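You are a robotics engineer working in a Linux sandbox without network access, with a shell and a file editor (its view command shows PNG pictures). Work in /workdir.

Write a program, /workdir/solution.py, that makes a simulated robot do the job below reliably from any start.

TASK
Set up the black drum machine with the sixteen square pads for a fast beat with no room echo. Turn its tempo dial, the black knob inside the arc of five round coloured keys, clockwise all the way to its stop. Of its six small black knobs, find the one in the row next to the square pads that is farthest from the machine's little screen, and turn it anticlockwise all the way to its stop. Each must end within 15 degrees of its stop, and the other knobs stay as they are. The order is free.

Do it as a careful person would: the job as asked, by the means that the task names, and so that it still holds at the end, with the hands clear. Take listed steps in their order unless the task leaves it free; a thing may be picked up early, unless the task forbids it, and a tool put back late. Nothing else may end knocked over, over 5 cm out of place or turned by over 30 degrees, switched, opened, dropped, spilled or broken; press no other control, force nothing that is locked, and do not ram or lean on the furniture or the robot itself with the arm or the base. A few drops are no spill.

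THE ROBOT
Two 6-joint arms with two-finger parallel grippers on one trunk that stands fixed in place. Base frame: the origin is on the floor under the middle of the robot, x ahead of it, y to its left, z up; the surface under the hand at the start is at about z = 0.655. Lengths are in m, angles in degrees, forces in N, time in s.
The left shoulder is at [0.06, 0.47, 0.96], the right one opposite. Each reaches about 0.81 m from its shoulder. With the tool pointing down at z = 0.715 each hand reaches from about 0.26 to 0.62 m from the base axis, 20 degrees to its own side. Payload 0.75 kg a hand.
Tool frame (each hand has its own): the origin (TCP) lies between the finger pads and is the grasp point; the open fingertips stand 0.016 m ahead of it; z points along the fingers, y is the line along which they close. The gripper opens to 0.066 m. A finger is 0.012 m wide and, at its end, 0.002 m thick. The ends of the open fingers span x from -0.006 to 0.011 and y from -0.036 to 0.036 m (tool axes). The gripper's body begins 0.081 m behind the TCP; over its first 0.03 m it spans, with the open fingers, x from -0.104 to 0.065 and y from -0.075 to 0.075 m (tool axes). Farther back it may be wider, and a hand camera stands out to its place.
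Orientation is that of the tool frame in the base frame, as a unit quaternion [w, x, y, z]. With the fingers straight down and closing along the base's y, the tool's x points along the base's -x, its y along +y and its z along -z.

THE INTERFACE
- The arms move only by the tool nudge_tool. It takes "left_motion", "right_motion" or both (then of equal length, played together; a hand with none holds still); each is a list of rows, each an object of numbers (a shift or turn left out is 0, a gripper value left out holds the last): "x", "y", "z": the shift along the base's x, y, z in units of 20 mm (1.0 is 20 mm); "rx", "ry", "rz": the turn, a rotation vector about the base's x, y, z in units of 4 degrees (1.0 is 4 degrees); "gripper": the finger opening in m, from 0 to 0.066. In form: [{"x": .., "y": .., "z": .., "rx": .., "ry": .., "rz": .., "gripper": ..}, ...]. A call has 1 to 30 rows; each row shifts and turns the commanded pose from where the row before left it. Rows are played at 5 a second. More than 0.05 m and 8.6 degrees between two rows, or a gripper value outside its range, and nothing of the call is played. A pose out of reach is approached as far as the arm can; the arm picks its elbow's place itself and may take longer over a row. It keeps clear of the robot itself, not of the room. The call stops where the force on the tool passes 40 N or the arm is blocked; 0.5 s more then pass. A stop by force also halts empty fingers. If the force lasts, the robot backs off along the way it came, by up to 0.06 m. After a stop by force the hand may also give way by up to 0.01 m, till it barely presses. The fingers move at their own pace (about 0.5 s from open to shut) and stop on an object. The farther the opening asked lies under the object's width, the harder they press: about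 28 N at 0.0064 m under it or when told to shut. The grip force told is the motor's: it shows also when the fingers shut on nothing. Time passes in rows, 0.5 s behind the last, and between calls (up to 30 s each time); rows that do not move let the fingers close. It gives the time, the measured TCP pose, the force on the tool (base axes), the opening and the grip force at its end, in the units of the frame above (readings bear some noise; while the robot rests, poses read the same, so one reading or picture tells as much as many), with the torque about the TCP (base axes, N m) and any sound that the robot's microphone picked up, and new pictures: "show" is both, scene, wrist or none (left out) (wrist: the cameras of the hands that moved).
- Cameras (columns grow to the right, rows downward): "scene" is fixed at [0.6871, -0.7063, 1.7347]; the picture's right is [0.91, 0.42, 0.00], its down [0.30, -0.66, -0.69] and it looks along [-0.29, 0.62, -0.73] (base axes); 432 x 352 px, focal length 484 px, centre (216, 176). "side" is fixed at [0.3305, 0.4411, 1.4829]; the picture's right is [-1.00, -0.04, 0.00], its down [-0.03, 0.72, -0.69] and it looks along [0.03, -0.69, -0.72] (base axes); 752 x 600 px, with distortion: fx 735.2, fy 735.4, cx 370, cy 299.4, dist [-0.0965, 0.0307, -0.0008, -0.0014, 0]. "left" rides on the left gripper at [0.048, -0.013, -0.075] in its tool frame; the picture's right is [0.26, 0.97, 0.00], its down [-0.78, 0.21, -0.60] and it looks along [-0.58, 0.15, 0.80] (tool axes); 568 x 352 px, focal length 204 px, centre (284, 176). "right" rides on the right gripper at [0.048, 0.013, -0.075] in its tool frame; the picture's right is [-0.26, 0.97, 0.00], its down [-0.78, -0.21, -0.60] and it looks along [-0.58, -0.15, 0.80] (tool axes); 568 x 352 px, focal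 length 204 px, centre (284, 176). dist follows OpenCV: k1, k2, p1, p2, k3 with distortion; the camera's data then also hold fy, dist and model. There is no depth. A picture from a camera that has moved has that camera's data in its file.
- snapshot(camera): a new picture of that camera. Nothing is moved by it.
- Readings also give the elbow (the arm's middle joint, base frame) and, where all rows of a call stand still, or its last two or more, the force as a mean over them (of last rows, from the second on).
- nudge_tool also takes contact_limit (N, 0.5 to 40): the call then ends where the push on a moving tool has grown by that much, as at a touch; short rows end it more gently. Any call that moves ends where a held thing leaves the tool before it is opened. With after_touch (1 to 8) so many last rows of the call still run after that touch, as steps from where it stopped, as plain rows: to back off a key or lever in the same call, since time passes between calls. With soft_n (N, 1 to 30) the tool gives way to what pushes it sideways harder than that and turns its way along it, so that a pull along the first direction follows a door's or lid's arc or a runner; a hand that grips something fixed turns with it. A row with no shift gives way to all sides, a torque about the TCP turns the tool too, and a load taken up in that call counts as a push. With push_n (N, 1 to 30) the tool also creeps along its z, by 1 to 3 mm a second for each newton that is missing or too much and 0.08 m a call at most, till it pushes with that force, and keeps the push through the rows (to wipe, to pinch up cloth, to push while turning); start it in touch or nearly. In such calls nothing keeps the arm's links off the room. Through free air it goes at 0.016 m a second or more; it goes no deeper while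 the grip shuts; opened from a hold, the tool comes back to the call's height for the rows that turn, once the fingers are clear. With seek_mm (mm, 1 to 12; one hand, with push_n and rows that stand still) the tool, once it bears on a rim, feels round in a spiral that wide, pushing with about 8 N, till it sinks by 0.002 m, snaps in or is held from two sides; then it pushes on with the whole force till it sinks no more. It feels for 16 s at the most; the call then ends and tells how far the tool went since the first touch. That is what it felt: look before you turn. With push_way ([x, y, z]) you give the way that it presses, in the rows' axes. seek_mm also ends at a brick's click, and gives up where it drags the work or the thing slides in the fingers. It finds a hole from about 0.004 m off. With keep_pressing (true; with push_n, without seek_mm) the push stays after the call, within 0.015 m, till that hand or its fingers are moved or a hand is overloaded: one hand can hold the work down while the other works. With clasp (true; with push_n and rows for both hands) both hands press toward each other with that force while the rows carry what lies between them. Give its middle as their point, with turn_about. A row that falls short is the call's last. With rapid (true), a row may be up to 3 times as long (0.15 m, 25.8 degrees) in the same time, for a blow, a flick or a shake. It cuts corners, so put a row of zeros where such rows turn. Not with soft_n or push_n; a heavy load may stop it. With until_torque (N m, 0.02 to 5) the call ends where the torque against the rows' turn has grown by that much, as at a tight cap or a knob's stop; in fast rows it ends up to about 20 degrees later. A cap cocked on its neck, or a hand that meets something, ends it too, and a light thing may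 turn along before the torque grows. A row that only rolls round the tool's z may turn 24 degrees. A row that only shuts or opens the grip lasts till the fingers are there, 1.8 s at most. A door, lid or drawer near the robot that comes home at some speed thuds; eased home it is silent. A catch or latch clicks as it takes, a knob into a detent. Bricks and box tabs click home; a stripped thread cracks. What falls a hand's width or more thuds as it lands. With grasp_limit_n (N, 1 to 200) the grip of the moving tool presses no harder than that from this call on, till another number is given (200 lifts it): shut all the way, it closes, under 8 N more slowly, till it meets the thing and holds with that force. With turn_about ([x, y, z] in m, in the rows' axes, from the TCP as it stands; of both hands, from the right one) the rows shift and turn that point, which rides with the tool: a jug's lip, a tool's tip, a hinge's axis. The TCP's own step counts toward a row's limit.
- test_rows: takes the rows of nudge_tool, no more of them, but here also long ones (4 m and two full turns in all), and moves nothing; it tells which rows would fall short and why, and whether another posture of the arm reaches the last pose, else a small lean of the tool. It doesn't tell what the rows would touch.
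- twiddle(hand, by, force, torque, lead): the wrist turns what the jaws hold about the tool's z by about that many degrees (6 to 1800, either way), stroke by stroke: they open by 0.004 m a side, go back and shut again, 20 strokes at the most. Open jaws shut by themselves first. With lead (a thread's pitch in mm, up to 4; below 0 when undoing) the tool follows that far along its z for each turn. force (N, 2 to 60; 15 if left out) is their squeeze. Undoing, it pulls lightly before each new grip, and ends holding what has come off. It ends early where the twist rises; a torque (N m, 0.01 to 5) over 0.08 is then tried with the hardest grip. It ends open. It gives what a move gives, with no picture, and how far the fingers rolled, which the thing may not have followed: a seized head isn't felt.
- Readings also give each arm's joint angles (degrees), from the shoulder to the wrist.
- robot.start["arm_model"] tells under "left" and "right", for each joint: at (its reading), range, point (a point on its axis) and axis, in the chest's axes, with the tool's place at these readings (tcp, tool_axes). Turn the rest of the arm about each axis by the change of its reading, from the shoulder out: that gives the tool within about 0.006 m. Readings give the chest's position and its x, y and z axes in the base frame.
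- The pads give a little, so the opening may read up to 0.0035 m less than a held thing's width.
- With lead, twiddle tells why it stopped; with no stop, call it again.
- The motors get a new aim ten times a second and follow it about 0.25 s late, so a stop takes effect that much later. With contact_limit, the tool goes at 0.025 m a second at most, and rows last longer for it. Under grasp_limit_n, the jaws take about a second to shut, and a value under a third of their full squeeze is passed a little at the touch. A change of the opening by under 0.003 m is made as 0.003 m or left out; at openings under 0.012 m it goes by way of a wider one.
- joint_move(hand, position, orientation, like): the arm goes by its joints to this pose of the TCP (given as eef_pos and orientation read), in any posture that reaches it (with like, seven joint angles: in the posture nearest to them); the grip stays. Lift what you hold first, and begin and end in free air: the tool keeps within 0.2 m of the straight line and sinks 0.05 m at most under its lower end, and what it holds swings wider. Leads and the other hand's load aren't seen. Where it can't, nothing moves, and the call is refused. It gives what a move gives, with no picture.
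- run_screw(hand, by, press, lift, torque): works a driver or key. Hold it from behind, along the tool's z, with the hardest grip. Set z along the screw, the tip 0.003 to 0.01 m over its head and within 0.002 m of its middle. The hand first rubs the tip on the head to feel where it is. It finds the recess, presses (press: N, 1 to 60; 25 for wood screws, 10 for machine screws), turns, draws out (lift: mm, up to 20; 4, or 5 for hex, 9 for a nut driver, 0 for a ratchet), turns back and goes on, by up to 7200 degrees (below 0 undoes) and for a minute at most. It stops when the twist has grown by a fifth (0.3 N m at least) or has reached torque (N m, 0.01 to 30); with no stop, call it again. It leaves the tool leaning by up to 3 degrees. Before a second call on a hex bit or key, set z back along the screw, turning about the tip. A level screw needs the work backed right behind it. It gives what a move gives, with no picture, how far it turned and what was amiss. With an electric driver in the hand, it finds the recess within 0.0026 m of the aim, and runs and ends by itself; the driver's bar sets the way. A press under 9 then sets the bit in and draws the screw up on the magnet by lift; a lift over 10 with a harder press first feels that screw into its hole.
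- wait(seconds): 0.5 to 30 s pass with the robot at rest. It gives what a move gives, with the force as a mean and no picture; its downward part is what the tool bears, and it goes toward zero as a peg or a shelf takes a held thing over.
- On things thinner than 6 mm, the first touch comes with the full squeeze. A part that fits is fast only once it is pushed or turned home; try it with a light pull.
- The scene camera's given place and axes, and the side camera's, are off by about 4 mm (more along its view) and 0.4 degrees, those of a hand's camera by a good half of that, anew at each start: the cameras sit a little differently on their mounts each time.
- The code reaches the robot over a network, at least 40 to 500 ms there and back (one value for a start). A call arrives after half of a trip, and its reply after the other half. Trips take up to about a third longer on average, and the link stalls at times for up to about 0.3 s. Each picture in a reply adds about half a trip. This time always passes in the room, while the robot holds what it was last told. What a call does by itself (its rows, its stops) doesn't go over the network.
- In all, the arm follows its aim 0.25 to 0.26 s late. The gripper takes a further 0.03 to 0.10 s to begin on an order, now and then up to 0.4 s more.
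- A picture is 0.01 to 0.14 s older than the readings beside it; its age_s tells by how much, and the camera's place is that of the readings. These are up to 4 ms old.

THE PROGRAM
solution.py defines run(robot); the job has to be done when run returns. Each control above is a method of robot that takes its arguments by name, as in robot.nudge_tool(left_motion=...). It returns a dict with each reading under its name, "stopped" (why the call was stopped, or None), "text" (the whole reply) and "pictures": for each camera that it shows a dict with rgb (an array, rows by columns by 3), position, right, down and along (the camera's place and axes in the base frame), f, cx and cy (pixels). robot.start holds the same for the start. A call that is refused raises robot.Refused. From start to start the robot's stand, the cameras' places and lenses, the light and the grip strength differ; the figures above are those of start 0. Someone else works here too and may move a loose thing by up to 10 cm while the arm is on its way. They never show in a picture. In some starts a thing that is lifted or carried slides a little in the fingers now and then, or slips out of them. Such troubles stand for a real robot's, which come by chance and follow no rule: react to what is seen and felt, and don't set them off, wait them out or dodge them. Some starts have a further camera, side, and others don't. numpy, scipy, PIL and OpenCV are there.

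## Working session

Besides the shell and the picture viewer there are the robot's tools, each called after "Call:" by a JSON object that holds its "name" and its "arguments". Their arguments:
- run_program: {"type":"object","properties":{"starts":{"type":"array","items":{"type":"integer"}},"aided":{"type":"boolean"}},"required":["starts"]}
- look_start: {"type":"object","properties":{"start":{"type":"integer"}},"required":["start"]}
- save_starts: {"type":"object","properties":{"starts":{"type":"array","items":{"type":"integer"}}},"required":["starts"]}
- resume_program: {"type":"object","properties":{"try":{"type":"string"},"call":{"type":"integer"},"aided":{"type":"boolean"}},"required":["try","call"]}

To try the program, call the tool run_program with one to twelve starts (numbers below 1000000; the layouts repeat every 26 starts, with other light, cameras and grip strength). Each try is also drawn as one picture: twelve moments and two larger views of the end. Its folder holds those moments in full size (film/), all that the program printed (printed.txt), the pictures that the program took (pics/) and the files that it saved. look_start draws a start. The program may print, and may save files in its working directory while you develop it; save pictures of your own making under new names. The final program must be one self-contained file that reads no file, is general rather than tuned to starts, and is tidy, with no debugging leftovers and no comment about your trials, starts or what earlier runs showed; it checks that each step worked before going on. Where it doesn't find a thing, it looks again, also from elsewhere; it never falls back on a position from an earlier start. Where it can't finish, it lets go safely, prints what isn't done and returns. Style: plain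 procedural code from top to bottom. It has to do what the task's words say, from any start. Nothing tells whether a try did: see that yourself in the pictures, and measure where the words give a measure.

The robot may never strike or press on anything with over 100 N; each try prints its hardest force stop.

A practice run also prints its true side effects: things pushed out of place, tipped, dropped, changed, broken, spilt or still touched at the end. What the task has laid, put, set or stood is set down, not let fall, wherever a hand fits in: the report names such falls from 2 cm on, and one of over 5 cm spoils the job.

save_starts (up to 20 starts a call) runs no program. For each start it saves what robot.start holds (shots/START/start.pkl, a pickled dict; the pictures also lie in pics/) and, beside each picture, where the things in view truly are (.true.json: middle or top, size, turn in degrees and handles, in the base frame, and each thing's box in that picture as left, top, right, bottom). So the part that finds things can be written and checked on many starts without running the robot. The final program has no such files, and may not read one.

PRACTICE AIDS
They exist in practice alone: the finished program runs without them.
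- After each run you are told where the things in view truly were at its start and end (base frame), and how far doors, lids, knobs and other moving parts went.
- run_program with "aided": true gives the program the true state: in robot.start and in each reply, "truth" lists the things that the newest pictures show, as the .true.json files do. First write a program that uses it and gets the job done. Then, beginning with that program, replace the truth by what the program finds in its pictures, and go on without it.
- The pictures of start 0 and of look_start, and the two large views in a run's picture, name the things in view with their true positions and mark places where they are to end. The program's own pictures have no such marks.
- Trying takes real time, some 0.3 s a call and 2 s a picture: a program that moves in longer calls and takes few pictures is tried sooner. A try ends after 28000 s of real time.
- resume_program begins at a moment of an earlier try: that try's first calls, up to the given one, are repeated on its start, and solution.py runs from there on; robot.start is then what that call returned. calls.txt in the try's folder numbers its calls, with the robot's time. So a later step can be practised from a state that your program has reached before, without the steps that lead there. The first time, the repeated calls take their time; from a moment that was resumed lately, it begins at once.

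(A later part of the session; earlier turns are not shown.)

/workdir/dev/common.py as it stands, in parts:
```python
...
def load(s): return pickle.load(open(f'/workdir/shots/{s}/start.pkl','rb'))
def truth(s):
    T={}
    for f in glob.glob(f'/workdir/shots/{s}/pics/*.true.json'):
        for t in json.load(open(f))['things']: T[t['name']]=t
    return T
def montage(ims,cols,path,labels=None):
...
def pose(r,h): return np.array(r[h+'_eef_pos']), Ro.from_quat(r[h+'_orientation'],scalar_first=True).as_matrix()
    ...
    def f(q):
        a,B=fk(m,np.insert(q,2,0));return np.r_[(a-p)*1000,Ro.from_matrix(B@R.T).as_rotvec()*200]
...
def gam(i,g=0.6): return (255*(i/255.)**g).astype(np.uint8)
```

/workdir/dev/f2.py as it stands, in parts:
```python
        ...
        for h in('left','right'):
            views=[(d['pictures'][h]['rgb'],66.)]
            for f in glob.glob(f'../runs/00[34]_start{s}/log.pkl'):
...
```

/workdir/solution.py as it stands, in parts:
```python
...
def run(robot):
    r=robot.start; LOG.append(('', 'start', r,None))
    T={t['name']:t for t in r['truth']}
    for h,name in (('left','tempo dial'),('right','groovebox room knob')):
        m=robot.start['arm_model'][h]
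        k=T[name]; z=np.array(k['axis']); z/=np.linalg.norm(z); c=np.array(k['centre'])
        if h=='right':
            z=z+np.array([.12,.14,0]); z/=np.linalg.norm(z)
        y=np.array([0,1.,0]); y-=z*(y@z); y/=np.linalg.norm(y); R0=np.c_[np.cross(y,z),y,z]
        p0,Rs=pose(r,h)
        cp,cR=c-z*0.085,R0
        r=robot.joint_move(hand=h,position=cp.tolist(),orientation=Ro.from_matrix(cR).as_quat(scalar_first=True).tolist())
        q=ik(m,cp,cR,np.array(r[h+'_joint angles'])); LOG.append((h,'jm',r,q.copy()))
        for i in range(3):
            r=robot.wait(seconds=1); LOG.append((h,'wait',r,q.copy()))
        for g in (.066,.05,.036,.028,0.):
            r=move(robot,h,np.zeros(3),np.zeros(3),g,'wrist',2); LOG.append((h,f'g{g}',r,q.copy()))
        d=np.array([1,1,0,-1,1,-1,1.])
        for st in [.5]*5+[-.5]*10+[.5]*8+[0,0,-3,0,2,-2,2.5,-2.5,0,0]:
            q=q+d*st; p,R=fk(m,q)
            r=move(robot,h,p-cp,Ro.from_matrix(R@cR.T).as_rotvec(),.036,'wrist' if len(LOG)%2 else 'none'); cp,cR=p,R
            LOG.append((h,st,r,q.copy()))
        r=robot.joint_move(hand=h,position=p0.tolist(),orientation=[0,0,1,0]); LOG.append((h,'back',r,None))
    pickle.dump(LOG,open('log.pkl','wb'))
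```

```bash
cd /workdir/dev; cat > p0.py <<'E'
from common import *
acc={}
for s in range(40):
    T=truth(s);p=np.array(T['tempo dial']['pivot']);off=np.round((p-[.422,.12,.82])/.05)*.05
    for n,t in T.items():
        for k in('centre','handles','pivot'):
            if k in t: acc.setdefault((n,k),[]).append(np.ravel(t[k])-off)
A={k:np.mean(v,0)*1000 for k,v in acc.items()}
nums='one two three four five six seven eight nine ten eleven twelve thirteen fourteen fifteen sixteen'.split()
X=np.array([[i%4,i//4,k,1] for i in range(16) for k in (0,1)]);Y=np.array([A['drum pad '+nums[i],k] for i in range(16) for k in('centre','handles')])
B=np.linalg.lstsq(X,Y,rcond=None)[0];print(B,np.linalg.norm(B,axis=1))
u=B[0]/np.linalg.norm(B[0]);n=np.cross(u,B[1]);n/=np.linalg.norm(n);RP=np.c_[u,np.cross(n,u),n];O=A['tempo dial','pivot'];print(RP,O)
for k in sorted(A):
    if 'pad' not in k[0] or k[0].split()[-1] in('one','sixteen'): print(k,((A[k]-O)@RP).round(1))
pickle.dump((O,RP),open('frame.pkl','wb'))
# rectify side picture of start 0 with hand-picked points
p=load(0)['pictures']['side'];K=np.array([[p['f'],0,p['cx']],[0,p['fy'],p['cy']],[0,0,1]])
th=json.load(open('../shots/0/pics/000_side.true.json'))['things']
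P=np.array([(A[t['name'],'centre']-O)@RP for t in th]);U=np.array([np.reshape(t['box'],(2,2)).mean(0) for t in th])
ok,rv,tv=cv2.solvePnP(P,U,K,p['dist'])
uu,vv=np.meshgrid(np.arange(-100,260,.25),np.arange(250,-80,-.25));G=np.c_[uu.ravel(),vv.ravel(),0*uu.ravel()]
m=cv2.projectPoints(G,rv,tv,K,p['dist'])[0].reshape(*uu.shape,2).astype('f4');o=gam(cv2.remap(p['rgb'],m,None,cv2.INTER_CUBIC),.8)
for x in range(-100,260,20): cv2.putText(o,str(x),((x+100)*4,12),0,.4,(0,255,0))
for y in range(-80,250,20):
    cv2.putText(o,str(y),(0,(250-y)*4),0,.4,(0,255,0))
    for x in range(-100,260,20): cv2.circle(o,((x+100)*4,(250-y)*4),1,(0,255,0))
cv2.imwrite('m.png',o[...,::-1])
E
python3 p0.py
```

```text
[[  0.838 -35.065   0.   ]
 [ 36.237   0.935  12.7  ]
 [ -0.688  -0.024   2.   ]
 [381.825   8.176 807.2  ]] [ 35.075  38.41    2.115 892.989]
[[ 0.024  0.943 -0.331]
 [-1.     0.023 -0.008]
 [ 0.     0.331  0.944]] [422.   120.35 820.  ]
('cooling stand', 'centre') [ 81.1  63.7 -39.3]
('drum pad one', 'centre') [111.  -44.6   1.8]
('drum pad one', 'handles') [111.3 -44.9   4.1]
('drum pad sixteen', 'centre') [216.7  70.4   1.8]
('drum pad sixteen', 'handles') [216.6  70.1   4. ]
('groovebox', 'centre') [ 75.8  82.9 -12.1]
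('groovebox halt key', 'centre') [-10.2 110.    1.7]
('groovebox halt key', 'handles') [-10.2 110.4   2.7]
('groovebox room knob', 'centre') [206.5 138.4   7.7]
('groovebox room knob', 'handles') [206.4 137.8   8.9]
('groovebox room knob', 'pivot') [206.5 138.    0.4]
('groovebox run key', 'centre') [-46.2 109.9   1.8]
('groovebox run key', 'handles') [-46.2 110.2   2.7]
('groovebox take key', 'centre') [ 25.8 110.2   1.7]
('groovebox take key', 'handles') [ 25.8 110.5   2.6]
('groovebox wipe key', 'centre') [ 61.8 110.3   1.6]
('groovebox wipe key', 'handles') [ 61.8 110.6   2.6]
('tempo dial', 'centre') [0.3 0.1 6.3]
('tempo dial', 'handles') [0.3 0.4 7.3]
('tempo dial', 'pivot') [0. 0. 0.]
('voice key five', 'centre') [44.2 -7.9  1.7]
('voice key five', 'handles') [44.2 -7.6  2.7]
('voice key four', 'centre') [34.  29.3  1.4]
('voice key four', 'handles') [34.  29.   3.6]
('voice key one', 'centre') [-44.9  -7.8   1.7]
('voice key one', 'handles') [-44.9  -7.5   2.6]
('voice key three', 'centre') [-0.  45.3  2.2]
('voice key three', 'handles') [-0.  45.6  3.1]
('voice key two', 'centre') [-35.   29.    1.5]
('voice key two', 'handles') [-35.   29.6   3.4]
```

View /workdir/dev/m.png

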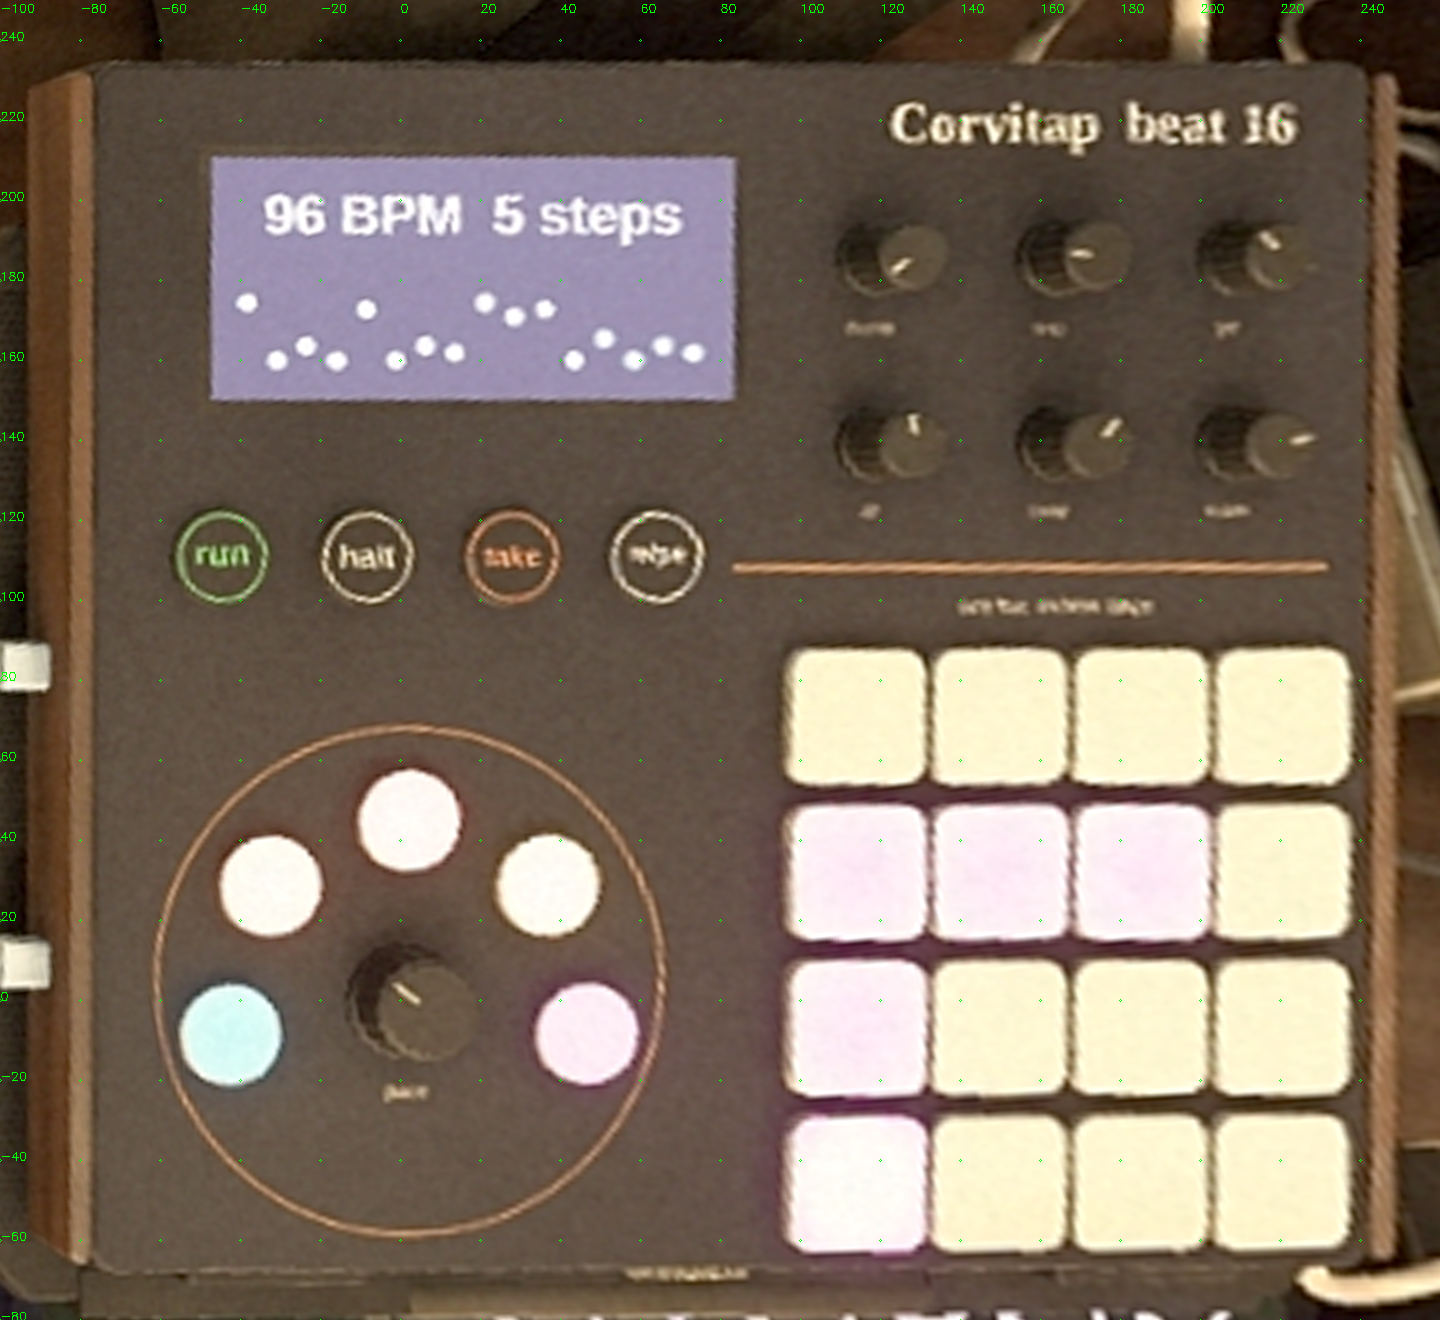

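```bash
cd /workdir/dev; cat > vis.py <<'E'
import itertools
import cv2, numpy as np
from scipy.spatial.transform import Rotation
def frame(rotation=np.eye(3), origin=(0,0,0)):
    T=np.eye(4);T[:3,:3]=rotation;T[:3,3]=origin;return T
def turn(v): return Rotation.from_rotvec(v,degrees=True).as_matrix()
def apply(T,P): return P@T[:3,:3].T+T[:3,3]
inv=np.linalg.inv
PAR=dict(pu=111.3,pv=-44.8,du=35.08,dv=38.4,pw=15.6,ph=17.,pr=5.,pz=3.8,kR=45.2,ka=50.,kr=12.7,kz=3.,rr=63.5,rv=4.5,ru=0.,rz=0.,lv=108.,
 s0=-48.,s1=83.,s2=150.,s3=210.7,sz=0.5,tu=-46.2,td=36.,tv=110.3,tr=11.,tz=3.)
def circle(u,v,z,r,n):
    a=np.arange(n)*2*np.pi/n;N=np.c_[np.cos(a),np.sin(a),0*a];return np.c_[[u,v,z]+r*N,N]
def box(u,v,z,hu,hv,cut,nu,nv):
    out=[]
    for s in(-1,1):
        out+=[[u+t,v+s*hv,z,0,s,0] for t in np.linspace(cut-hu,hu-cut,nu)]
        out+=[[u+s*hu,v+t,z,s,0,0] for t in np.linspace(cut-hv,hv-cut,nv)]
    return np.array(out)
def model(p):
    pads=[(p['pu']+i*p['du'],p['pv']+j*p['dv'],p['pz']) for j in range(4) for i in range(4)]
    keys=[(p['kR']*np.sin(a),p['kR']*np.cos(a),p['kz']) for a in np.radians(np.arange(-2,3)*p['ka'])]
    ed=[box(*c,p['pw'],p['ph'],7,4,4) for c in pads]+[circle(*c,p['kr'],20) for c in keys]+[box((p['s0']+p['s1'])/2,(p['s2']+p['s3'])/2,p['sz'],(p['s1']-p['s0'])/2,(p['s3']-p['s2'])/2,4,20,12)]
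    ri=[circle(p['ru'],p['rv'],p['rz'],p['rr'],72),np.array([[u,p['lv'],p['rz'],0,1,0] for u in np.linspace(88,226,36)])]+[circle(p['tu']+i*p['td'],p['tv'],p['tz'],p['tr'],12) for i in range(4)]
    A=np.vstack(ed+ri);grp=np.concatenate([[i]*len(e) for i,e in enumerate(ed+ri)])
    return A[:,:3],A[:,3:],grp>=len(ed),np.array(keys+pads),grp
def prepare(pic):
    K=np.array([[pic['f'],0,pic['cx']-.5],[0,pic.get('fy',pic['f']),pic['cy']-.5],[0,0,1]]);rgb=np.ascontiguousarray(pic['rgb'],np.uint8)
    if pic.get('dist') is not None: rgb=cv2.undistort(rgb,K,np.array(pic['dist'],float))
    R=Rotation.from_matrix(np.c_[pic['right'],pic['down'],pic['along']]).as_matrix()
    return dict(rgb=rgb,grey=rgb.astype('f4').mean(2),K=K,place=frame(R,np.array(pic['position'])*1000),free=np.pad(np.ones((rgb.shape[0]-6,rgb.shape[1]-6),'f4'),3))
def project(view,P):
    Q=P@view['K'].T;return Q[...,:2]/np.maximum(Q[...,2:],1.)
def sample(im,uv):
    m=uv.astype('f4').clip(-1e4,1e4).reshape(len(uv),-1,2);return cv2.remap(im,m,None,cv2.INTER_LINEAR,borderMode=cv2.BORDER_REPLICATE).reshape(uv.shape[:-1]+im.shape[2:])
def blobs(view):
    v=view['rgb'].max(2);out=[]
    for level in (70,95,120,145,170,195,220,240):
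        for c in cv2.findContours((v>level).astype('u1'),cv2.RETR_LIST,cv2.CHAIN_APPROX_NONE)[0]:
            if len(c)<12 or cv2.contourArea(c,True)>-15: continue
            m=cv2.moments(c);a=m['m00'];e=np.linalg.eigvalsh([[m['mu20'],m['mu11']],[m['mu11'],m['mu02']]])/a
            if a>9000 or e[1]>9*e[0] or a<.93*4*np.pi*np.sqrt(e.prod()): continue
            b=np.array([m['m10']/a,m['m01']/a,np.sqrt(a)+.8])
            if all(np.hypot(*(b-o)[:2])>.25*b[2] or o[2]>1.4*b[2] for o in out): out.append(b)
    return np.reshape(out,(-1,3))
def guesses(view,M):
    B=blobs(view);C=M[3];size=np.r_[[22.5]*5,[32.]*16];out=[]
    D=np.linalg.norm(B[:,None,:2]-B[:,:2],axis=2)/B[:,2:];near=(D>.9)&(D<2.8)&(np.abs(np.log(B[:,2:]/B[:,2]))<.4)
    for b in range(len(B)):
        for a,c in itertools.permutations(np.flatnonzero(near[b]),2):
            d1,d2=B[b,:2]-B[a,:2],B[c,:2]-B[b,:2]
            if not 15<np.degrees(np.arctan2(d1[0]*d2[1]-d1[1]*d2[0],d1@d2))<100: continue
            for d in np.flatnonzero(near[c]):
                if np.linalg.norm(B[a,:2]+2.286*d2-B[d,:2])>.6*B[c,2]: continue
                for first in(0,1):
                    n,rv,tv,_=cv2.solvePnPGeneric(C[first:first+4],np.ascontiguousarray(B[[a,b,c,d],:2]),view['K'],None,flags=cv2.SOLVEPNP_IPPE)
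                    for r,t in zip(rv,tv):
                        for it in range(4):
                            T=frame(cv2.Rodrigues(r)[0],t.ravel());Q=apply(T,C)
                            if not (view['place']@T)[2,2]>.5: n=0;break
                            s=size*view['K'][0,0]*np.sqrt(np.abs(Q@T[:3,2]/Q[:,2]**3))
                            E=np.linalg.norm(project(view,Q)[:,None]-B[:,:2],axis=2)/s[:,None]+(np.abs(np.log(s[:,None]/B[:,2]))>.3)
                            hit=E.min(1)<.4;n=hit.sum()
                            if n<4: break
                            r,t=cv2.solvePnPRefineLM(C[hit],np.ascontiguousarray(B[E.argmin(1)[hit],:2]),view['K'],None,r,t)
                        if n>=4 and all(np.abs(apply(o,C)-Q).max()>3 for _,o in out): out.append((n,T))
    return [T for n,T in sorted(out,key=lambda o:-o[0])[:6]]
def measure(view,T,M,reach):
    P,N,ridge=M[:3];Q=apply(T,P);uv=project(view,Q)
    t=project(view,apply(T,P+.1*np.cross([0,0,1],N)))-uv;t/=np.linalg.norm(t,axis=1)[:,None]+1e-12;n=np.c_[-t[:,1],t[:,0]]
    s=np.arange(-reach-3,reach+3.1,.5);im=cv2.GaussianBlur(view['grey'],(0,0),.7)
    pr=sum(sample(im,(uv+k*t)[:,None]+s[:,None]*n[:,None]) for k in(-1,0,1))/3
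    step=pr[:,4:-6]-pr[:,6:-4];line=pr[:,5:-5]-np.maximum(pr[:,:-10],pr[:,10:])
    g=np.where(ridge[:,None],line,step);k=(g*(1-.4*(s[5:-5]/reach)**2)).argmax(1);ok=(k>0)&(k<g.shape[1]-1);k=k.clip(1,g.shape[1]-2);i=np.arange(len(k))
    a,b,c=g[i,k-1],g[i,k],g[i,k+1];d=s[k+5]+np.clip(.25*(a-c)/np.minimum(a-2*b+c,-1e-6),-.6,.6)
    seen=(sample(view['free'],uv)>.99)&(Q[:,2]>20)
    return Q,uv,n,d,seen,seen&ok&(b>4)
def jac(view,Q,uv,n,pivot):
    K=view['K'];G=np.c_[n*np.diag(K)[:2],-(n*(uv-K[:2,2])).sum(1)]/np.maximum(Q[:,2:],1)
    return np.c_[G,np.radians(np.cross(Q-pivot,G))]
def fit(view,T,M,reaches=(8,8,6,4,3,2,2)):
    bias=0
    for reach in reaches:
        Q,uv,n,d,seen,ok=measure(view,T,M,reach)
        if ok.sum()<40: return T,0,0,9
        J=np.c_[jac(view,Q,uv,n,0),~M[2]][ok];d=d[ok];x=np.zeros(7)
        for sc in(1,.5,.25,.2):
            w=1/(1+((d-J@x)/(sc*reach))**2)**2
            x=np.linalg.solve(J.T@(J*w[:,None])+np.diag([.01]*3+[.1]*3+[10]),J.T@(w*d))
        T=frame(turn(x[3:6]),x[:3])@T
    r=np.abs(d-J@x);good=(r<1).sum()
    return T,good,good/seen.sum(),np.median(r)
def search(view,M):
    return max([fit(view,T,M) for T in guesses(view,M)],key=lambda f:f[1]*f[2],default=(None,0,0,9))
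E
cat > p1.py <<'E'
from common import *
from vis import *
import time
M=model(PAR);V,E,seats=pickle.load(open('finger.pkl','rb'));O,RP=pickle.load(open('frame.pkl','rb'))
HULLS=[np.array([[-2.5,-.7,17.5],[9,-.7,17.5],[9,3,17.5],[21,28,-42],[-27,5,-52],[-27,5,-80],[19,7,-70]]),np.array([[x,y,z] for x,z in[(20,-39),(27,-45),(28.5,-52),(20,-80),(-27,-80),(-24,-50)] for y in(6,35)])]
def mask(view,seat,g):
    for H in HULLS:
        for s in(1,-1):
            uv=project(view,apply(inv(seat),(H+[0,g/2,0])*[1,s,1]));cv2.fillConvexPoly(view['free'],cv2.convexHull(np.rint(uv).astype('i4')),0)
def draw(view,T,M=M,z=1):
    o=gam(view['rgb'],.75).copy();o[view['free']<.5,2]=120;o=cv2.resize(o,None,fx=z,fy=z,interpolation=cv2.INTER_CUBIC)
    if T is not None:
        for u,v in (project(view,apply(T,M[0]))+.5)*z:
            if 0<u<o.shape[1] and 0<v<o.shape[0]: o[int(v),int(u)]=(0,255,0)
    return o
if __name__=='__main__':
  out=[]
  for s in range(40):
    d=load(s);tr=np.array(truth(s)['tempo dial']['pivot'])*1000;line=f'{s} '
    for c,p in d['pictures'].items():
        v=prepare(p);t0=time.time()
        if c in('left','right'): mask(v,frame(seats[s,c][1],seats[s,c][0]),66)
        T,good,fr,med=search(v,M)
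        if T is None: line+=f'| {c[:2]} none ';continue
        W=v['place']@T;line+=f'| {c[:2]} {good} {fr:.2f} e{np.linalg.norm(W[:3,3]-tr):.0f} a{np.degrees(Ro.from_matrix(W[:3,:3]@RP.T).magnitude()):.1f} '
        if fr>.7 and c!='scene': out.append((s,c,v,T))
    print(line)
  print(time.time()-t0)
  for s,c,v,T in out: del v['grey'];v['free']=v['free'].astype('u1')
  pickle.dump(out,open('fits.pkl','wb'))
E
time python3 p1.py
```

```text
0 | sc none | ri none | le none | si 222 0.39 e1451 a118.5 
1 | sc none | ri none | le none | si none 
2 | sc none | ri none | le none | si none 
3 | sc none | ri none | le none | si none 
4 | sc none | ri none | le none | si none 
5 | sc none | ri none | le none | si none 
6 | sc none | ri none | le none | si 161 0.28 e1671 a108.5 
7 | sc none | ri none | le none | si none 
8 | sc none | ri none | le none | si 35 0.08 e292 a92.5 
9 | sc none | ri none | le none | si none 
10 | sc none | ri none | le none | si none 
11 | sc none | ri none | le none | si none 
12 | sc none | ri none | le none | si 78 0.37 e1358 a55.1 
13 | sc none | ri none | le none | si none 
14 | sc none | ri none | le none | si none 
15 | sc none | ri none | le none | si none 
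16 | sc none | ri none | le none | si 60 0.10 e488 a124.2 
17 | sc none | ri none | le none | si none 
18 | sc none | ri none | le none | si none 
19 | sc none | ri none | le none | si none 
20 | sc none | ri none | le none | si none 
21 | sc none | ri none | le none | si none 
22 | sc none | ri none | le none | si none 
23 | sc 45 0.16 e294 a137.1 | ri none | le none | si none 
24 | sc none | ri none | le none | si none 
25 | sc none | ri none | le none | si none 
26 | sc none | ri none | le none | si none 
27 | sc none | ri none | le none | si none 
28 | sc none | ri none | le none | si 62 0.14 e693 a158.6 
29 | sc none | ri none | le none | si none 
30 | sc none | ri none | le none | si none 
31 | sc none | ri none | le none | si none 
32 | sc none | ri none | le none | si none 
33 | sc none | ri none | le none | si 172 0.30 e1669 a111.8 
34 | sc none | ri 126 0.24 e980 a133.4 | le none | si 197 0.34 e1180 a102.2 
35 | sc none | ri none | le none | si none 
36 | sc none | ri none | le none | si 222 0.47 e918 a43.5 
37 | sc none | ri none | le none | si none 
38 | sc none | ri none | le none | si none 
39 | sc none | ri none | le none | si none 
0.06872081756591797
real	0m10.774s
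user	0m11.009s
sys	0m0.310s
```

```bash
cd /workdir/dev; python3 -c "
from p1 import *
v=prepare(load(0)['pictures']['side']);B=blobs(v);print(len(B));K=B[(B[:,1]>430)&(B[:,0]>230)&(B[:,0]<320)];print(K)
U=np.array([[297,526],[262,510],[250,476],[270,449.]])
n,rv,tv,e=cv2.solvePnPGeneric(M[3][:4],U,v['K'],None,flags=cv2.SOLVEPNP_IPPE);print(rv,tv,e)
n,rv,tv,e=cv2.solvePnPGeneric(M[3][:4]*[1,1,0],U,v['K'],None,flags=cv2.SOLVEPNP_IPPE);print(rv,tv,e)
print(cv2.solveP3P(M[3][[0,1,3]],U[[0,1,3]],v['K'],None,cv2.SOLVEPNP_AP3P))
" | tr -d '\n' | tr -s ' '
```

```text
178[[297.103 528.049 22.981] [261.039 511.959 23.669] [249.175 477.033 22.709] [268.773 449.83 21.74 ] [303.723 448.605 20.383]](array([[0.285], [0.339], [0.029]]), array([[-0.901], [-1.067], [ 0.26 ]])) (array([[-73.892], [184.232], [719.156]]), array([[-74.66 ], [184.017], [734.773]])) [[47.09 ] [47.741]](array([[-2.283], [ 1.918], [ 0.42 ]]), array([[ 1.966], [-1.659], [ 1.111]])) (array([[-73.509], [183.405], [722.015]]), array([[-75.69 ], [186.085], [736.686]])) [[0.215] [0.526]](2, (array([[ 2.023], [-1.721], [ 1.056]]), array([[-2.267], [ 1.899], [ 0.425]])), (array([[-79.331], [192.561], [759.791]]), array([[-72.349], [181.361], [719.399]])))
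```

```bash
cd /workdir/dev; sed -i 's/solvePnPGeneric(C\[first:first+4\],/solvePnPGeneric(C[first:first+4]*[1,1,0],/' vis.py; time python3 p1.py
```

```text
0 | sc 524 0.91 e12 a0.2 | ri 268 0.90 e26 a4.4 | le 324 0.95 e11 a3.3 | si 530 0.92 e8 a0.6 
1 | sc 532 0.96 e9 a1.0 | ri none | le 267 0.88 e19 a2.6 | si 519 0.90 e5 a0.4 
2 | sc 489 0.85 e1 a0.2 | ri 72 0.53 e992 a62.5 | le 337 0.89 e19 a6.0 | si 544 0.94 e6 a0.6 
3 | sc 548 0.96 e6 a0.2 | ri 80 0.21 e227 a54.5 | le 362 0.89 e11 a3.6 | si 510 0.89 e2 a0.2 
4 | sc 522 0.92 e8 a0.6 | ri none | le 253 0.75 e8 a1.3 | si 520 0.90 e7 a0.4 
5 | sc 536 0.95 e12 a1.0 | ri none | le 379 0.96 e25 a7.1 | si 492 0.85 e4 a0.5 
6 | sc 559 0.97 e3 a0.4 | ri 122 0.35 e1125 a59.5 | le 269 0.93 e7 a2.9 | si 530 0.92 e4 a0.6 
7 | sc 518 0.90 e2 a0.5 | ri 0 0.00 e1624 a49.1 | le 266 0.83 e9 a1.9 | si 507 0.91 e11 a0.7 
8 | sc 550 0.95 e11 a0.6 | ri 61 0.27 e194 a153.7 | le 362 0.96 e10 a3.0 | si 503 0.87 e6 a0.3 
9 | sc 550 0.97 e4 a0.8 | ri none | le 309 0.86 e9 a2.6 | si 516 0.90 e4 a0.5 
10 | sc 543 0.94 e8 a0.1 | ri 55 0.22 e242 a83.8 | le 288 0.88 e24 a4.9 | si 528 0.92 e7 a0.3 
11 | sc 538 0.96 e7 a0.4 | ri 108 0.42 e834 a44.3 | le 381 0.93 e24 a2.8 | si 514 0.89 e6 a0.2 
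12 | sc 533 0.95 e4 a0.1 | ri 89 0.21 e340 a144.5 | le 32 0.22 e144 a29.7 | si 526 0.91 e5 a0.3 
13 | sc 546 0.95 e8 a0.8 | ri 198 0.34 e1211 a118.5 | le 377 0.95 e18 a5.5 | si 513 0.89 e6 a0.3 
14 | sc 536 0.93 e2 a0.3 | ri none | le 58 0.27 e143 a78.1 | si 483 0.84 e4 a0.4 
15 | sc 435 0.76 e14 a0.5 | ri 38 0.20 e203 a155.7 | le 284 0.88 e13 a3.7 | si 509 0.88 e5 a0.3 
16 | sc 560 0.97 e16 a0.6 | ri 222 0.43 e1235 a170.1 | le 342 0.92 e24 a4.0 | si 514 0.89 e12 a0.5 
17 | sc 532 0.92 e14 a0.7 | ri 0 0.00 e1067 a154.8 | le 307 0.91 e16 a3.3 | si 515 0.91 e9 a0.6 
18 | sc 550 0.95 e8 a0.6 | ri 62 0.21 e249 a103.2 | le 26 0.28 e109 a108.2 | si 515 0.89 e6 a0.4 
19 | sc 547 0.95 e4 a0.8 | ri 128 0.50 e915 a57.7 | le 276 0.86 e18 a2.8 | si 506 0.88 e2 a0.2 
20 | sc 541 0.97 e9 a0.3 | ri 288 0.87 e27 a5.0 | le 355 0.92 e12 a3.9 | si 516 0.90 e2 a0.4 
21 | sc 549 0.95 e5 a0.5 | ri none | le 299 0.93 e31 a7.0 | si 529 0.92 e5 a0.3 
22 | sc 558 0.97 e10 a0.3 | ri none | le none | si 519 0.90 e4 a0.3 
23 | sc 512 0.97 e12 a0.5 | ri 61 0.22 e284 a81.7 | le 312 0.89 e18 a3.3 | si 541 0.94 e11 a0.6 
24 | sc 542 0.95 e11 a0.6 | ri 0 0.00 e1836 a79.0 | le 354 0.92 e9 a4.1 | si 511 0.89 e5 a0.4 
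25 | sc 534 0.94 e15 a0.5 | ri none | le 325 0.89 e6 a2.4 | si none 
26 | sc 530 0.93 e6 a0.5 | ri 316 0.90 e19 a4.2 | le 35 0.19 e153 a45.0 | si 514 0.89 e7 a0.5 
27 | sc 550 0.95 e5 a0.3 | ri 134 0.26 e953 a166.7 | le 271 0.92 e12 a2.6 | si 514 0.89 e4 a0.6 
28 | sc 513 0.89 e8 a0.3 | ri 54 0.17 e217 a171.6 | le 241 0.81 e29 a6.3 | si 523 0.91 e8 a0.4 
29 | sc 544 0.94 e10 a0.5 | ri 314 0.94 e19 a3.1 | le 341 0.92 e14 a3.6 | si 521 0.90 e2 a0.5 
30 | sc 549 0.95 e6 a0.5 | ri none | le 269 0.92 e6 a1.5 | si 478 0.83 e8 a0.5 
31 | sc 546 0.95 e11 a0.5 | ri 48 0.20 e272 a97.3 | le 281 0.92 e30 a6.9 | si 515 0.89 e3 a0.4 
32 | sc 523 0.92 e2 a0.5 | ri 141 0.42 e1099 a71.5 | le 291 0.88 e11 a2.7 | si 514 0.89 e7 a0.4 
33 | sc 541 0.94 e3 a0.2 | ri 194 0.37 e1327 a113.6 | le 269 0.92 e10 a1.7 | si 527 0.91 e8 a0.3 
34 | sc none | ri 199 0.35 e1197 a118.0 | le 374 0.95 e8 a2.8 | si 531 0.92 e5 a0.3 
35 | sc 536 0.96 e7 a0.4 | ri 43 0.16 e232 a100.1 | le none | si 514 0.89 e3 a0.2 
36 | sc 552 0.96 e9 a0.6 | ri 86 0.21 e224 a167.3 | le 283 0.83 e28 a5.1 | si 522 0.91 e9 a0.7 
37 | sc 548 0.95 e10 a0.7 | ri 34 0.17 e193 a115.4 | le 52 0.18 e120 a154.6 | si 529 0.92 e6 a0.4 
38 | sc 538 0.93 e7 a0.4 | ri 53 0.21 e236 a78.1 | le 256 0.90 e10 a4.0 | si 513 0.89 e10 a0.5 
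39 | sc 533 0.96 e8 a0.6 | ri 114 0.35 e866 a45.6 | le 373 0.91 e20 a5.5 | si 516 0.90 e6 a0.5 
0.2298872470855713
real	0m41.643s
user	0m41.634s
sys	0m0.560s
```

```bash
cd /workdir/dev; cat >> vis.py <<'E'
def slide(view,T,M,span=30):
    P,N,ridge=M[:3];Q=apply(T,P);uv=project(view,Q)
    t=project(view,apply(T,P+.1*np.cross([0,0,1],N)))-uv;t/=np.linalg.norm(t,axis=1)[:,None]+1e-12;n=np.c_[-t[:,1],t[:,0]]
    keep=(sample(view['free'],uv)>.5)&(Q[:,2]>20)
    if keep.sum()<30: return T
    depth=np.median(Q[keep,2]);a=np.linspace(-1,1,21)*span*depth/view['K'][0,0]
    S=np.array([[x,y,0] for x in a for y in a])@T[:3,:3].T
    X=project(view,Q[keep]+S[:,None]);n=n[keep]*3;im=cv2.GaussianBlur(np.log(view['grey']+10),(0,0),1.5)
    i,m,o=(sample(im,X+k*n) for k in(-1,0,1))
    sc=(np.where(ridge[keep],3*(m-np.maximum(i,o)),i-o).clip(-.2,.4)*sample(view['free'],X)).sum(1)
    return frame(origin=S[sc.argmax()])@T
def track(view,T,M):
    return max([fit(view,G,M) for G in(T,slide(view,T,M))],key=lambda f:f[1]*f[2])
E
cat > p2.py <<'E'
from p1 import *
out=[]
for f in sorted(glob.glob('../runs/00[34]_start*/log.pkl')):
    s=int(f.split('start')[1].split('/')[0]);L=pickle.load(open(f,'rb'));v=prepare(L[0][2]['pictures']['scene']);W0=v['place']@search(v,M)[0];W={};line=''
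    for e in L[1:]:
        h,r=e[0],e[2]
        if h not in r.get('pictures',{}): continue
        v=prepare(r['pictures'][h]);seat=frame(seats[s,h][1],seats[s,h][0]);mask(v,seat,r[h+'_width']*1000);p,R=pose(r,h);cam=frame(R,p*1000)@seat
        G=inv(cam)@W.get(h,W0);T,good,fr,med=track(v,G,M);how='t'
        if fr<.6:
            T,good,fr,med=search(v,M);how='s'
        if fr<.6:
            rng=np.random.default_rng(0);how='r'
            T,good,fr,med=max([track(v,G@frame(origin=[200,100,0])@frame(turn(rng.normal(0,3,3)),rng.normal(0,10,3)-[200,100,0]),M) for i in range(20)],key=lambda f:f[1]*f[2])
        line+=f'{h[0]}{how}{good}/{fr:.2f} '
        if fr>.6: W[h]=cam@T;v['tool']=frame(R,p*1000);v['seat']=seat;v['tag']=e[1];v['q']=r[h+'_joint angles'];out.append((s,h,v,T))
    print(s,line)
allv=out+[o for o in pickle.load(open('fits.pkl','rb')) if o[0]<20]
for s,h,v,T in allv: v['grey']=v['rgb'].astype('f4').mean(2);v['free']=v['free'].astype('f4')
Ts=[o[3] for o in allv];par=dict(PAR);names=[k for k in par if k not in('pr','rz','td')]
for it in range(5):
    M=model(par);dP=np.array([model({**par,k:par[k]+.01})[0]-M[0] for k in names])*100;H=np.eye(len(names))*1.;b=np.zeros(len(names));med=[];bs=[]
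    for j,(s,h,v,_) in enumerate(allv):
        T,good,fr,m=fit(v,Ts[j],M,(3,2));Ts[j]=T;med.append(m);Q,uv,n,d,seen,ok=measure(v,T,M,2)
        Jc=np.c_[jac(v,Q,uv,n,0),~M[2]];Jp=np.einsum('kij,ij->ik',dP@T[:3,:3].T,Jc[:,:3]);w=ok/(1+(d/.7)**2)**2*(1 if j<len(out) else .4)*10
        A=Jc.T@(Jc*w[:,None])+np.diag([0]*6+[10]);B=Jc.T@(Jp*w[:,None]);H+=Jp.T@(Jp*w[:,None])-B.T@np.linalg.solve(A,B);b+=Jp.T@(w*d)-B.T@np.linalg.solve(A,Jc.T@(w*d));bs.append(np.linalg.solve(A,Jc.T@(w*d))[6])
    x=np.linalg.solve(H,b)
    for k,dx in zip(names,x): par[k]+=dx
    print(np.mean(med),np.mean(bs),np.std(bs))
print({k:round(float(x),2) for k,x in par.items()})
pickle.dump((par,[(s,h,v,Ts[j]) for j,(s,h,v,_) in enumerate(out)]),open('close.pkl','wb'))
E
time python3 p2.py
```

```text
0 lt367/0.86 lt347/0.84 lt337/0.86 lt294/0.86 lt309/0.82 lt271/0.85 lt222/0.83 lt264/0.85 lt323/0.90 lt137/0.87 lt142/0.85 lt141/0.85 lt153/0.85 rt97/0.97 rt93/0.98 rt89/0.98 rt89/0.98 rt72/0.99 rt52/0.98 rt56/0.98 rt83/0.78 rt158/0.77 rt66/0.66 rt200/0.81 rt260/0.93 rt78/0.95 
1 lt391/0.89 lt358/0.86 lt325/0.86 lt289/0.88 lt328/0.84 lt271/0.84 lt213/0.80 lt254/0.89 lt311/0.88 lt105/0.73 lt109/0.81 lt113/0.83 lt127/0.83 rt169/0.82 rt182/0.83 rt191/0.84 rt192/0.85 rt120/0.83 rt90/0.78 rt91/0.75 rt98/0.74 rt147/0.64 rt149/0.78 rt251/0.80 rt233/0.83 rt133/0.82 
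4 lt280/0.82 lt258/0.82 lt229/0.80 lt213/0.78 lt149/0.71 lt234/0.78 lt254/0.78 lt261/0.78 lt229/0.80 lt206/0.82 lt189/0.81 lt152/0.76 lt141/0.75 lt181/0.79 lt210/0.77 lt239/0.79 lt242/0.78 lt167/0.77 lt231/0.81 lt233/0.78 lt159/0.77 rt89/0.91 rt97/0.95 rt104/0.95 rt108/0.96 rt112/0.96 rt107/0.92 rt122/0.85 rt131/0.80 rt123/0.82 rt95/0.83 rt79/0.89 rt67/0.96 rt54/1.00 rt61/0.98 rt92/0.99 rt106/0.92 rt122/0.85 rt121/0.84 rt69/0.96 rt69/0.96 rt70/0.96 rt70/0.96 
0.20645883531835993 0.044897355435677515 0.18141774337572958
0.08797669761877723 0.12241413308097276 0.15911387250655057
0.07465632976372717 0.11790773602888398 0.15086162284108376
0.07261475276914806 0.11231554863875208 0.1464487987304348
0.07201824560974188 0.11039854318735248 0.1438915616793301
{'pu': 110.98, 'pv': -45.07, 'du': 35.33, 'dv': 38.46, 'pw': 16.37, 'ph': 16.7, 'pr': 5.0, 'pz': 3.79, 'kR': 44.98, 'ka': 50.02, 'kr': 12.41, 'kz': 2.96, 'rr': 62.88, 'rv': 4.6, 'ru': 1.53, 'rz': 0.0, 'lv': 107.21, 's0': -48.2, 's1': 82.12, 's2': 148.96, 's3': 209.23, 'sz': 0.34, 'tu': -46.03, 'td': 36.0, 'tv': 109.99, 'tr': 10.47, 'tz': 2.07}
real	0m8.698s
user	0m8.192s
sys	0m0.788s
```

```bash
cd /workdir/dev; cat > p3.py <<'E'
from p1 import *
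from scipy.optimize import least_squares
par,out=pickle.load(open('close.pkl','rb'));M=model(par);ims=[]
for hand,c,hz,ang,r0 in(('left',(0,0),13,-54,7),('right',(207,138),15,75,5)):
    a=np.arange(-18,18.01,.1);uu,vv=np.meshgrid(a,-a);obs=[];acc=[]
    for s,h,v,T in out:
        if h!=hand: continue
        X=project(v,apply(T,np.stack([uu+c[0],vv+c[1],0*uu+hz],-1)));g=sample(v['grey'],X);fr=sample(v['free'],X)
        if fr[np.hypot(uu,vv)<12].min()<1: continue
        near=np.hypot(uu-r0*np.sin(np.radians(ang)),vv-r0*np.cos(np.radians(ang)))<6;g0=g-np.median(g[near]);w=np.maximum(g0-.35*g0[near].max(),0)*near
        P=np.array([(w*uu).sum()/w.sum()+c[0],(w*vv).sum()/w.sum()+c[1],hz]);cam=inv(T)[:3,3];obs.append((P,(P-cam)/(P-cam)[2]));acc.append(sample(v['rgb'],X))
    f=lambda x:np.concatenate([(P+d*(x[2]-hz)-x)[:2] for P,d in obs]);x=least_squares(f,[*c,hz]);print(hand,len(obs),x.x,np.std(x.fun),np.abs(x.fun).max())
    ims+=[gam(np.clip(np.mean(acc,0)*1.6,0,255)),gam(np.clip(acc[5]*1.6,0,255)),gam(np.clip(acc[7]*1.6,0,255)),gam(np.clip(acc[-1]*1.6,0,255))]
for o in ims:
    for i in range(-15,16,5):
        for j in range(-15,16,5): cv2.circle(o,(180+i*10,180+j*10),1 if i or j else 3,(0,255,0))
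montage(ims,4,'m.png')
# how the reading errs: panel origin as seen through the readings
for s0,h0 in((0,'left'),(0,'right'),(4,'left'),(4,'right')):
    c=[0,0,0] if h0=='left' else [207,138,0];print(s0,h0);W0=None
    for s,h,v,T in out:
        if (s,h)==(s0,h0):
            W=v['tool']@v['seat']@T@frame(origin=c);W0=W if W0 is None else W0
            print(v['tag'],(W[:3,3]-W0[:3,3]).round(1),Ro.from_matrix(W[:3,:3]@W0[:3,:3].T).as_rotvec(degrees=True).round(1),end=' | ')
    print()
E
python3 p3.py
```

```text
left 37 [-5.727  4.115 12.108] 0.06733805793356344 0.16703397168813172
right 31 [211.699 139.203  14.186] 0.09770161408426774 0.2838476669655563
0 left
(0.14, 0, 0.066) [0. 0. 0.] [0. 0. 0.] | (0.14, 0, 0.04) [-0.3 -0.1 -0. ] [-0.   0.1 -0. ] | (0.14, 0, 0.02) [0.  0.  0.1] [ 0. -0. -0.] | (0.14, 0, 0.0) [0.3 0.  0. ] [ 0.   0.1 -0. ] | (0.09, 0, 0.066) [1.4 1.3 0.6] [-0.  -0.1  0.3] | (0.055, 0, 0.066) [2.3 2.  1. ] [-0.  -0.1  0.3] | (0.055, 0, 0.04) [2.2 2.  0.9] [ 0.1 -0.   0.3] | (0.07, 60, 0.04) [2.4 2.1 1. ] [-0.  -0.1  0.3] | (0.07, 110, 0.04) [2.3 1.9 1. ] [ 0.1 -0.1  0.4] | (0.07, -45, 0.04) [2.4 2.2 0.7] [ 0.1 -0.2  0.3] | (0.07, -100, 0.04) [2.2 2.  0.7] [ 0.  -0.3  0.3] | (0.07, 170, 0.04) [2.1 1.9 0.7] [ 0.  -0.1  0.5] | (0.12, 0, 0.066) [2.3 1.7 0.6] [-0.  -0.2  0.3] | 
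0 right
(0.14, 0, 0.066) [0. 0. 0.] [0. 0. 0.] | (0.14, 0, 0.04) [0.2 0.3 0. ] [ 0.  -0.  -0.1] | (0.14, 0, 0.02) [0.4 0.1 0.1] [-0.  -0.1  0. ] | (0.14, 0, 0.0) [0.3 0.1 0. ] [-0. -0.  0.] | (0.09, 0, 0.066) [ 1.4 -1.3  0. ] [ 0.1 -0.  -0. ] | (0.055, 0, 0.066) [ 2.  -1.3  0.4] [ 0.1 -0.  -0.1] | (0.055, 0, 0.04) [ 2.  -1.4  0.1] [ 0.1  0.  -0.1] | (0.07, 60, 0.04) [ 0.7 -0.9  0.7] [-0.1  0.1 -0.1] | (0.07, 110, 0.04) [ 1.1 -0.9 -0.5] [ 0.2  0.3 -0.2] | (0.07, -45, 0.04) [ 1.8 -1.2  0. ] [-0.1  0.8 -0.3] | (0.07, -100, 0.04) [ 1.5 -0.5  0.5] [ 0.1  0.1 -0.1] | (0.07, -170, 0.04) [ 1.1 -0.7  0.2] [ 0.2  0.3 -0.1] | (0.12, 0, 0.066) [ 0.9 -0.1  0.1] [ 0.1  0.1 -0. ] | 
4 left
g0.066 [0. 0. 0.] [0. 0. 0.] | g0.05 [-0.1 -0.2 -0.2] [-0.  -0.  -0.1] | g0.036 [ 0.  -0.1 -0.1] [-0.1 -0.1 -0.1] | g0.028 [0.2 0.2 0.2] [ 0.1 -0.1  0.1] | g0.0 [0.2 0.2 0.1] [ 0.1 -0.2 -0. ] | 0.5 [ 0.4 -0.3 -0.2] [-0.1 -0.2 -0.1] | 0.5 [-0.3  0.1 -0.4] [ 0.1 -0.1  0. ] | -0.5 [-0.1  0.5 -0.7] [ 0. -0. -0.] | -0.5 [ 0.1  0.6 -0.1] [ 0.  -0.1  0. ] | -0.5 [ 0.3  0.7 -0.1] [ 0.1 -0.2 -0.1] | -0.5 [0.3 0.6 0.2] [ 0.1 -0.2 -0.1] | -0.5 [0.8 0.8 0.4] [ 0.  -0.2  0. ] | 0.5 [ 0.8 -0.4  0.5] [-0.1 -0.3 -0.1] | 0.5 [ 0.7 -0.1  0.6] [-0.1 -0.2 -0.1] | 0.5 [ 0.3 -0.   0. ] [-0.  -0.1 -0. ] | 0.5 [ 0.1  0.2 -0.3] [ 0.1 -0.  -0. ] | 0 [-0.1  0.5 -0.3] [ 0.1 -0.1 -0.1] | -3 [0.9 0.8 0.3] [-0.  -0.2 -0. ] | 2 [-0.  -0.4  0. ] [-0.1 -0.1 -0.1] | 2.5 [ 0.1  0.2 -0.2] [ 0.1 -0.  -0.1] | 0 [0.7 0.2 0.4] [-0.1 -0.2 -0.1] | 
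4 right
g0.066 [0. 0. 0.] [0. 0. 0.] | g0.05 [-0.  -0.1 -0. ] [0.1 0.1 0.1] | g0.036 [-0.  -0.1  0.1] [-0.   0.   0.1] | g0.028 [-0.2 -0.1 -0. ] [0.  0.1 0.1] | g0.0 [-0.1 -0.1 -0. ] [0.1 0.1 0. ] | 0.5 [-0.4 -0.1 -0.1] [0.  0.1 0.1] | 0.5 [-0.5 -0.4 -0.8] [-0.   0.1  0.2] | 0.5 [-0.6 -1.3 -1.7] [-0.2  0.2  0. ] | -0.5 [-0.3 -1.3 -1. ] [-0.1  0.2  0.1] | -0.5 [ 0.2 -1.3 -0.6] [-0.2  0.  -0. ] | -0.5 [ 0.9 -0.6  0.5] [0.  0.1 0.1] | -0.5 [ 1.2 -0.9  1.2] [-0.   0.  -0.2] | -0.5 [1.6 0.3 1.8] [-0.  -0.2 -0.1] | 0.5 [1.3 0.5 1.5] [ 0.1 -0.1 -0.1] | 0.5 [ 0.  -0.   0.9] [-0.   0.1 -0. ] | 0.5 [0.2 0.2 0.2] [ 0.1 -0.1 -0.1] | 0.5 [-0.6 -0.4 -1.2] [0.  0.2 0.3] | 0 [-0.3 -0.8 -0.9] [-0.1  0.1  0.2] | 0 [ 1.2 -0.2  1. ] [ 0.1  0.1 -0. ] | -2 [ 1.  -0.9  1.1] [-0.1  0.1 -0.1] | -2.5 [ 1.2 -0.8  1.2] [-0.1 -0.  -0.1] | 0 [ 1.5 -0.6  1.2] [ 0.  -0.1 -0.1] | 
```

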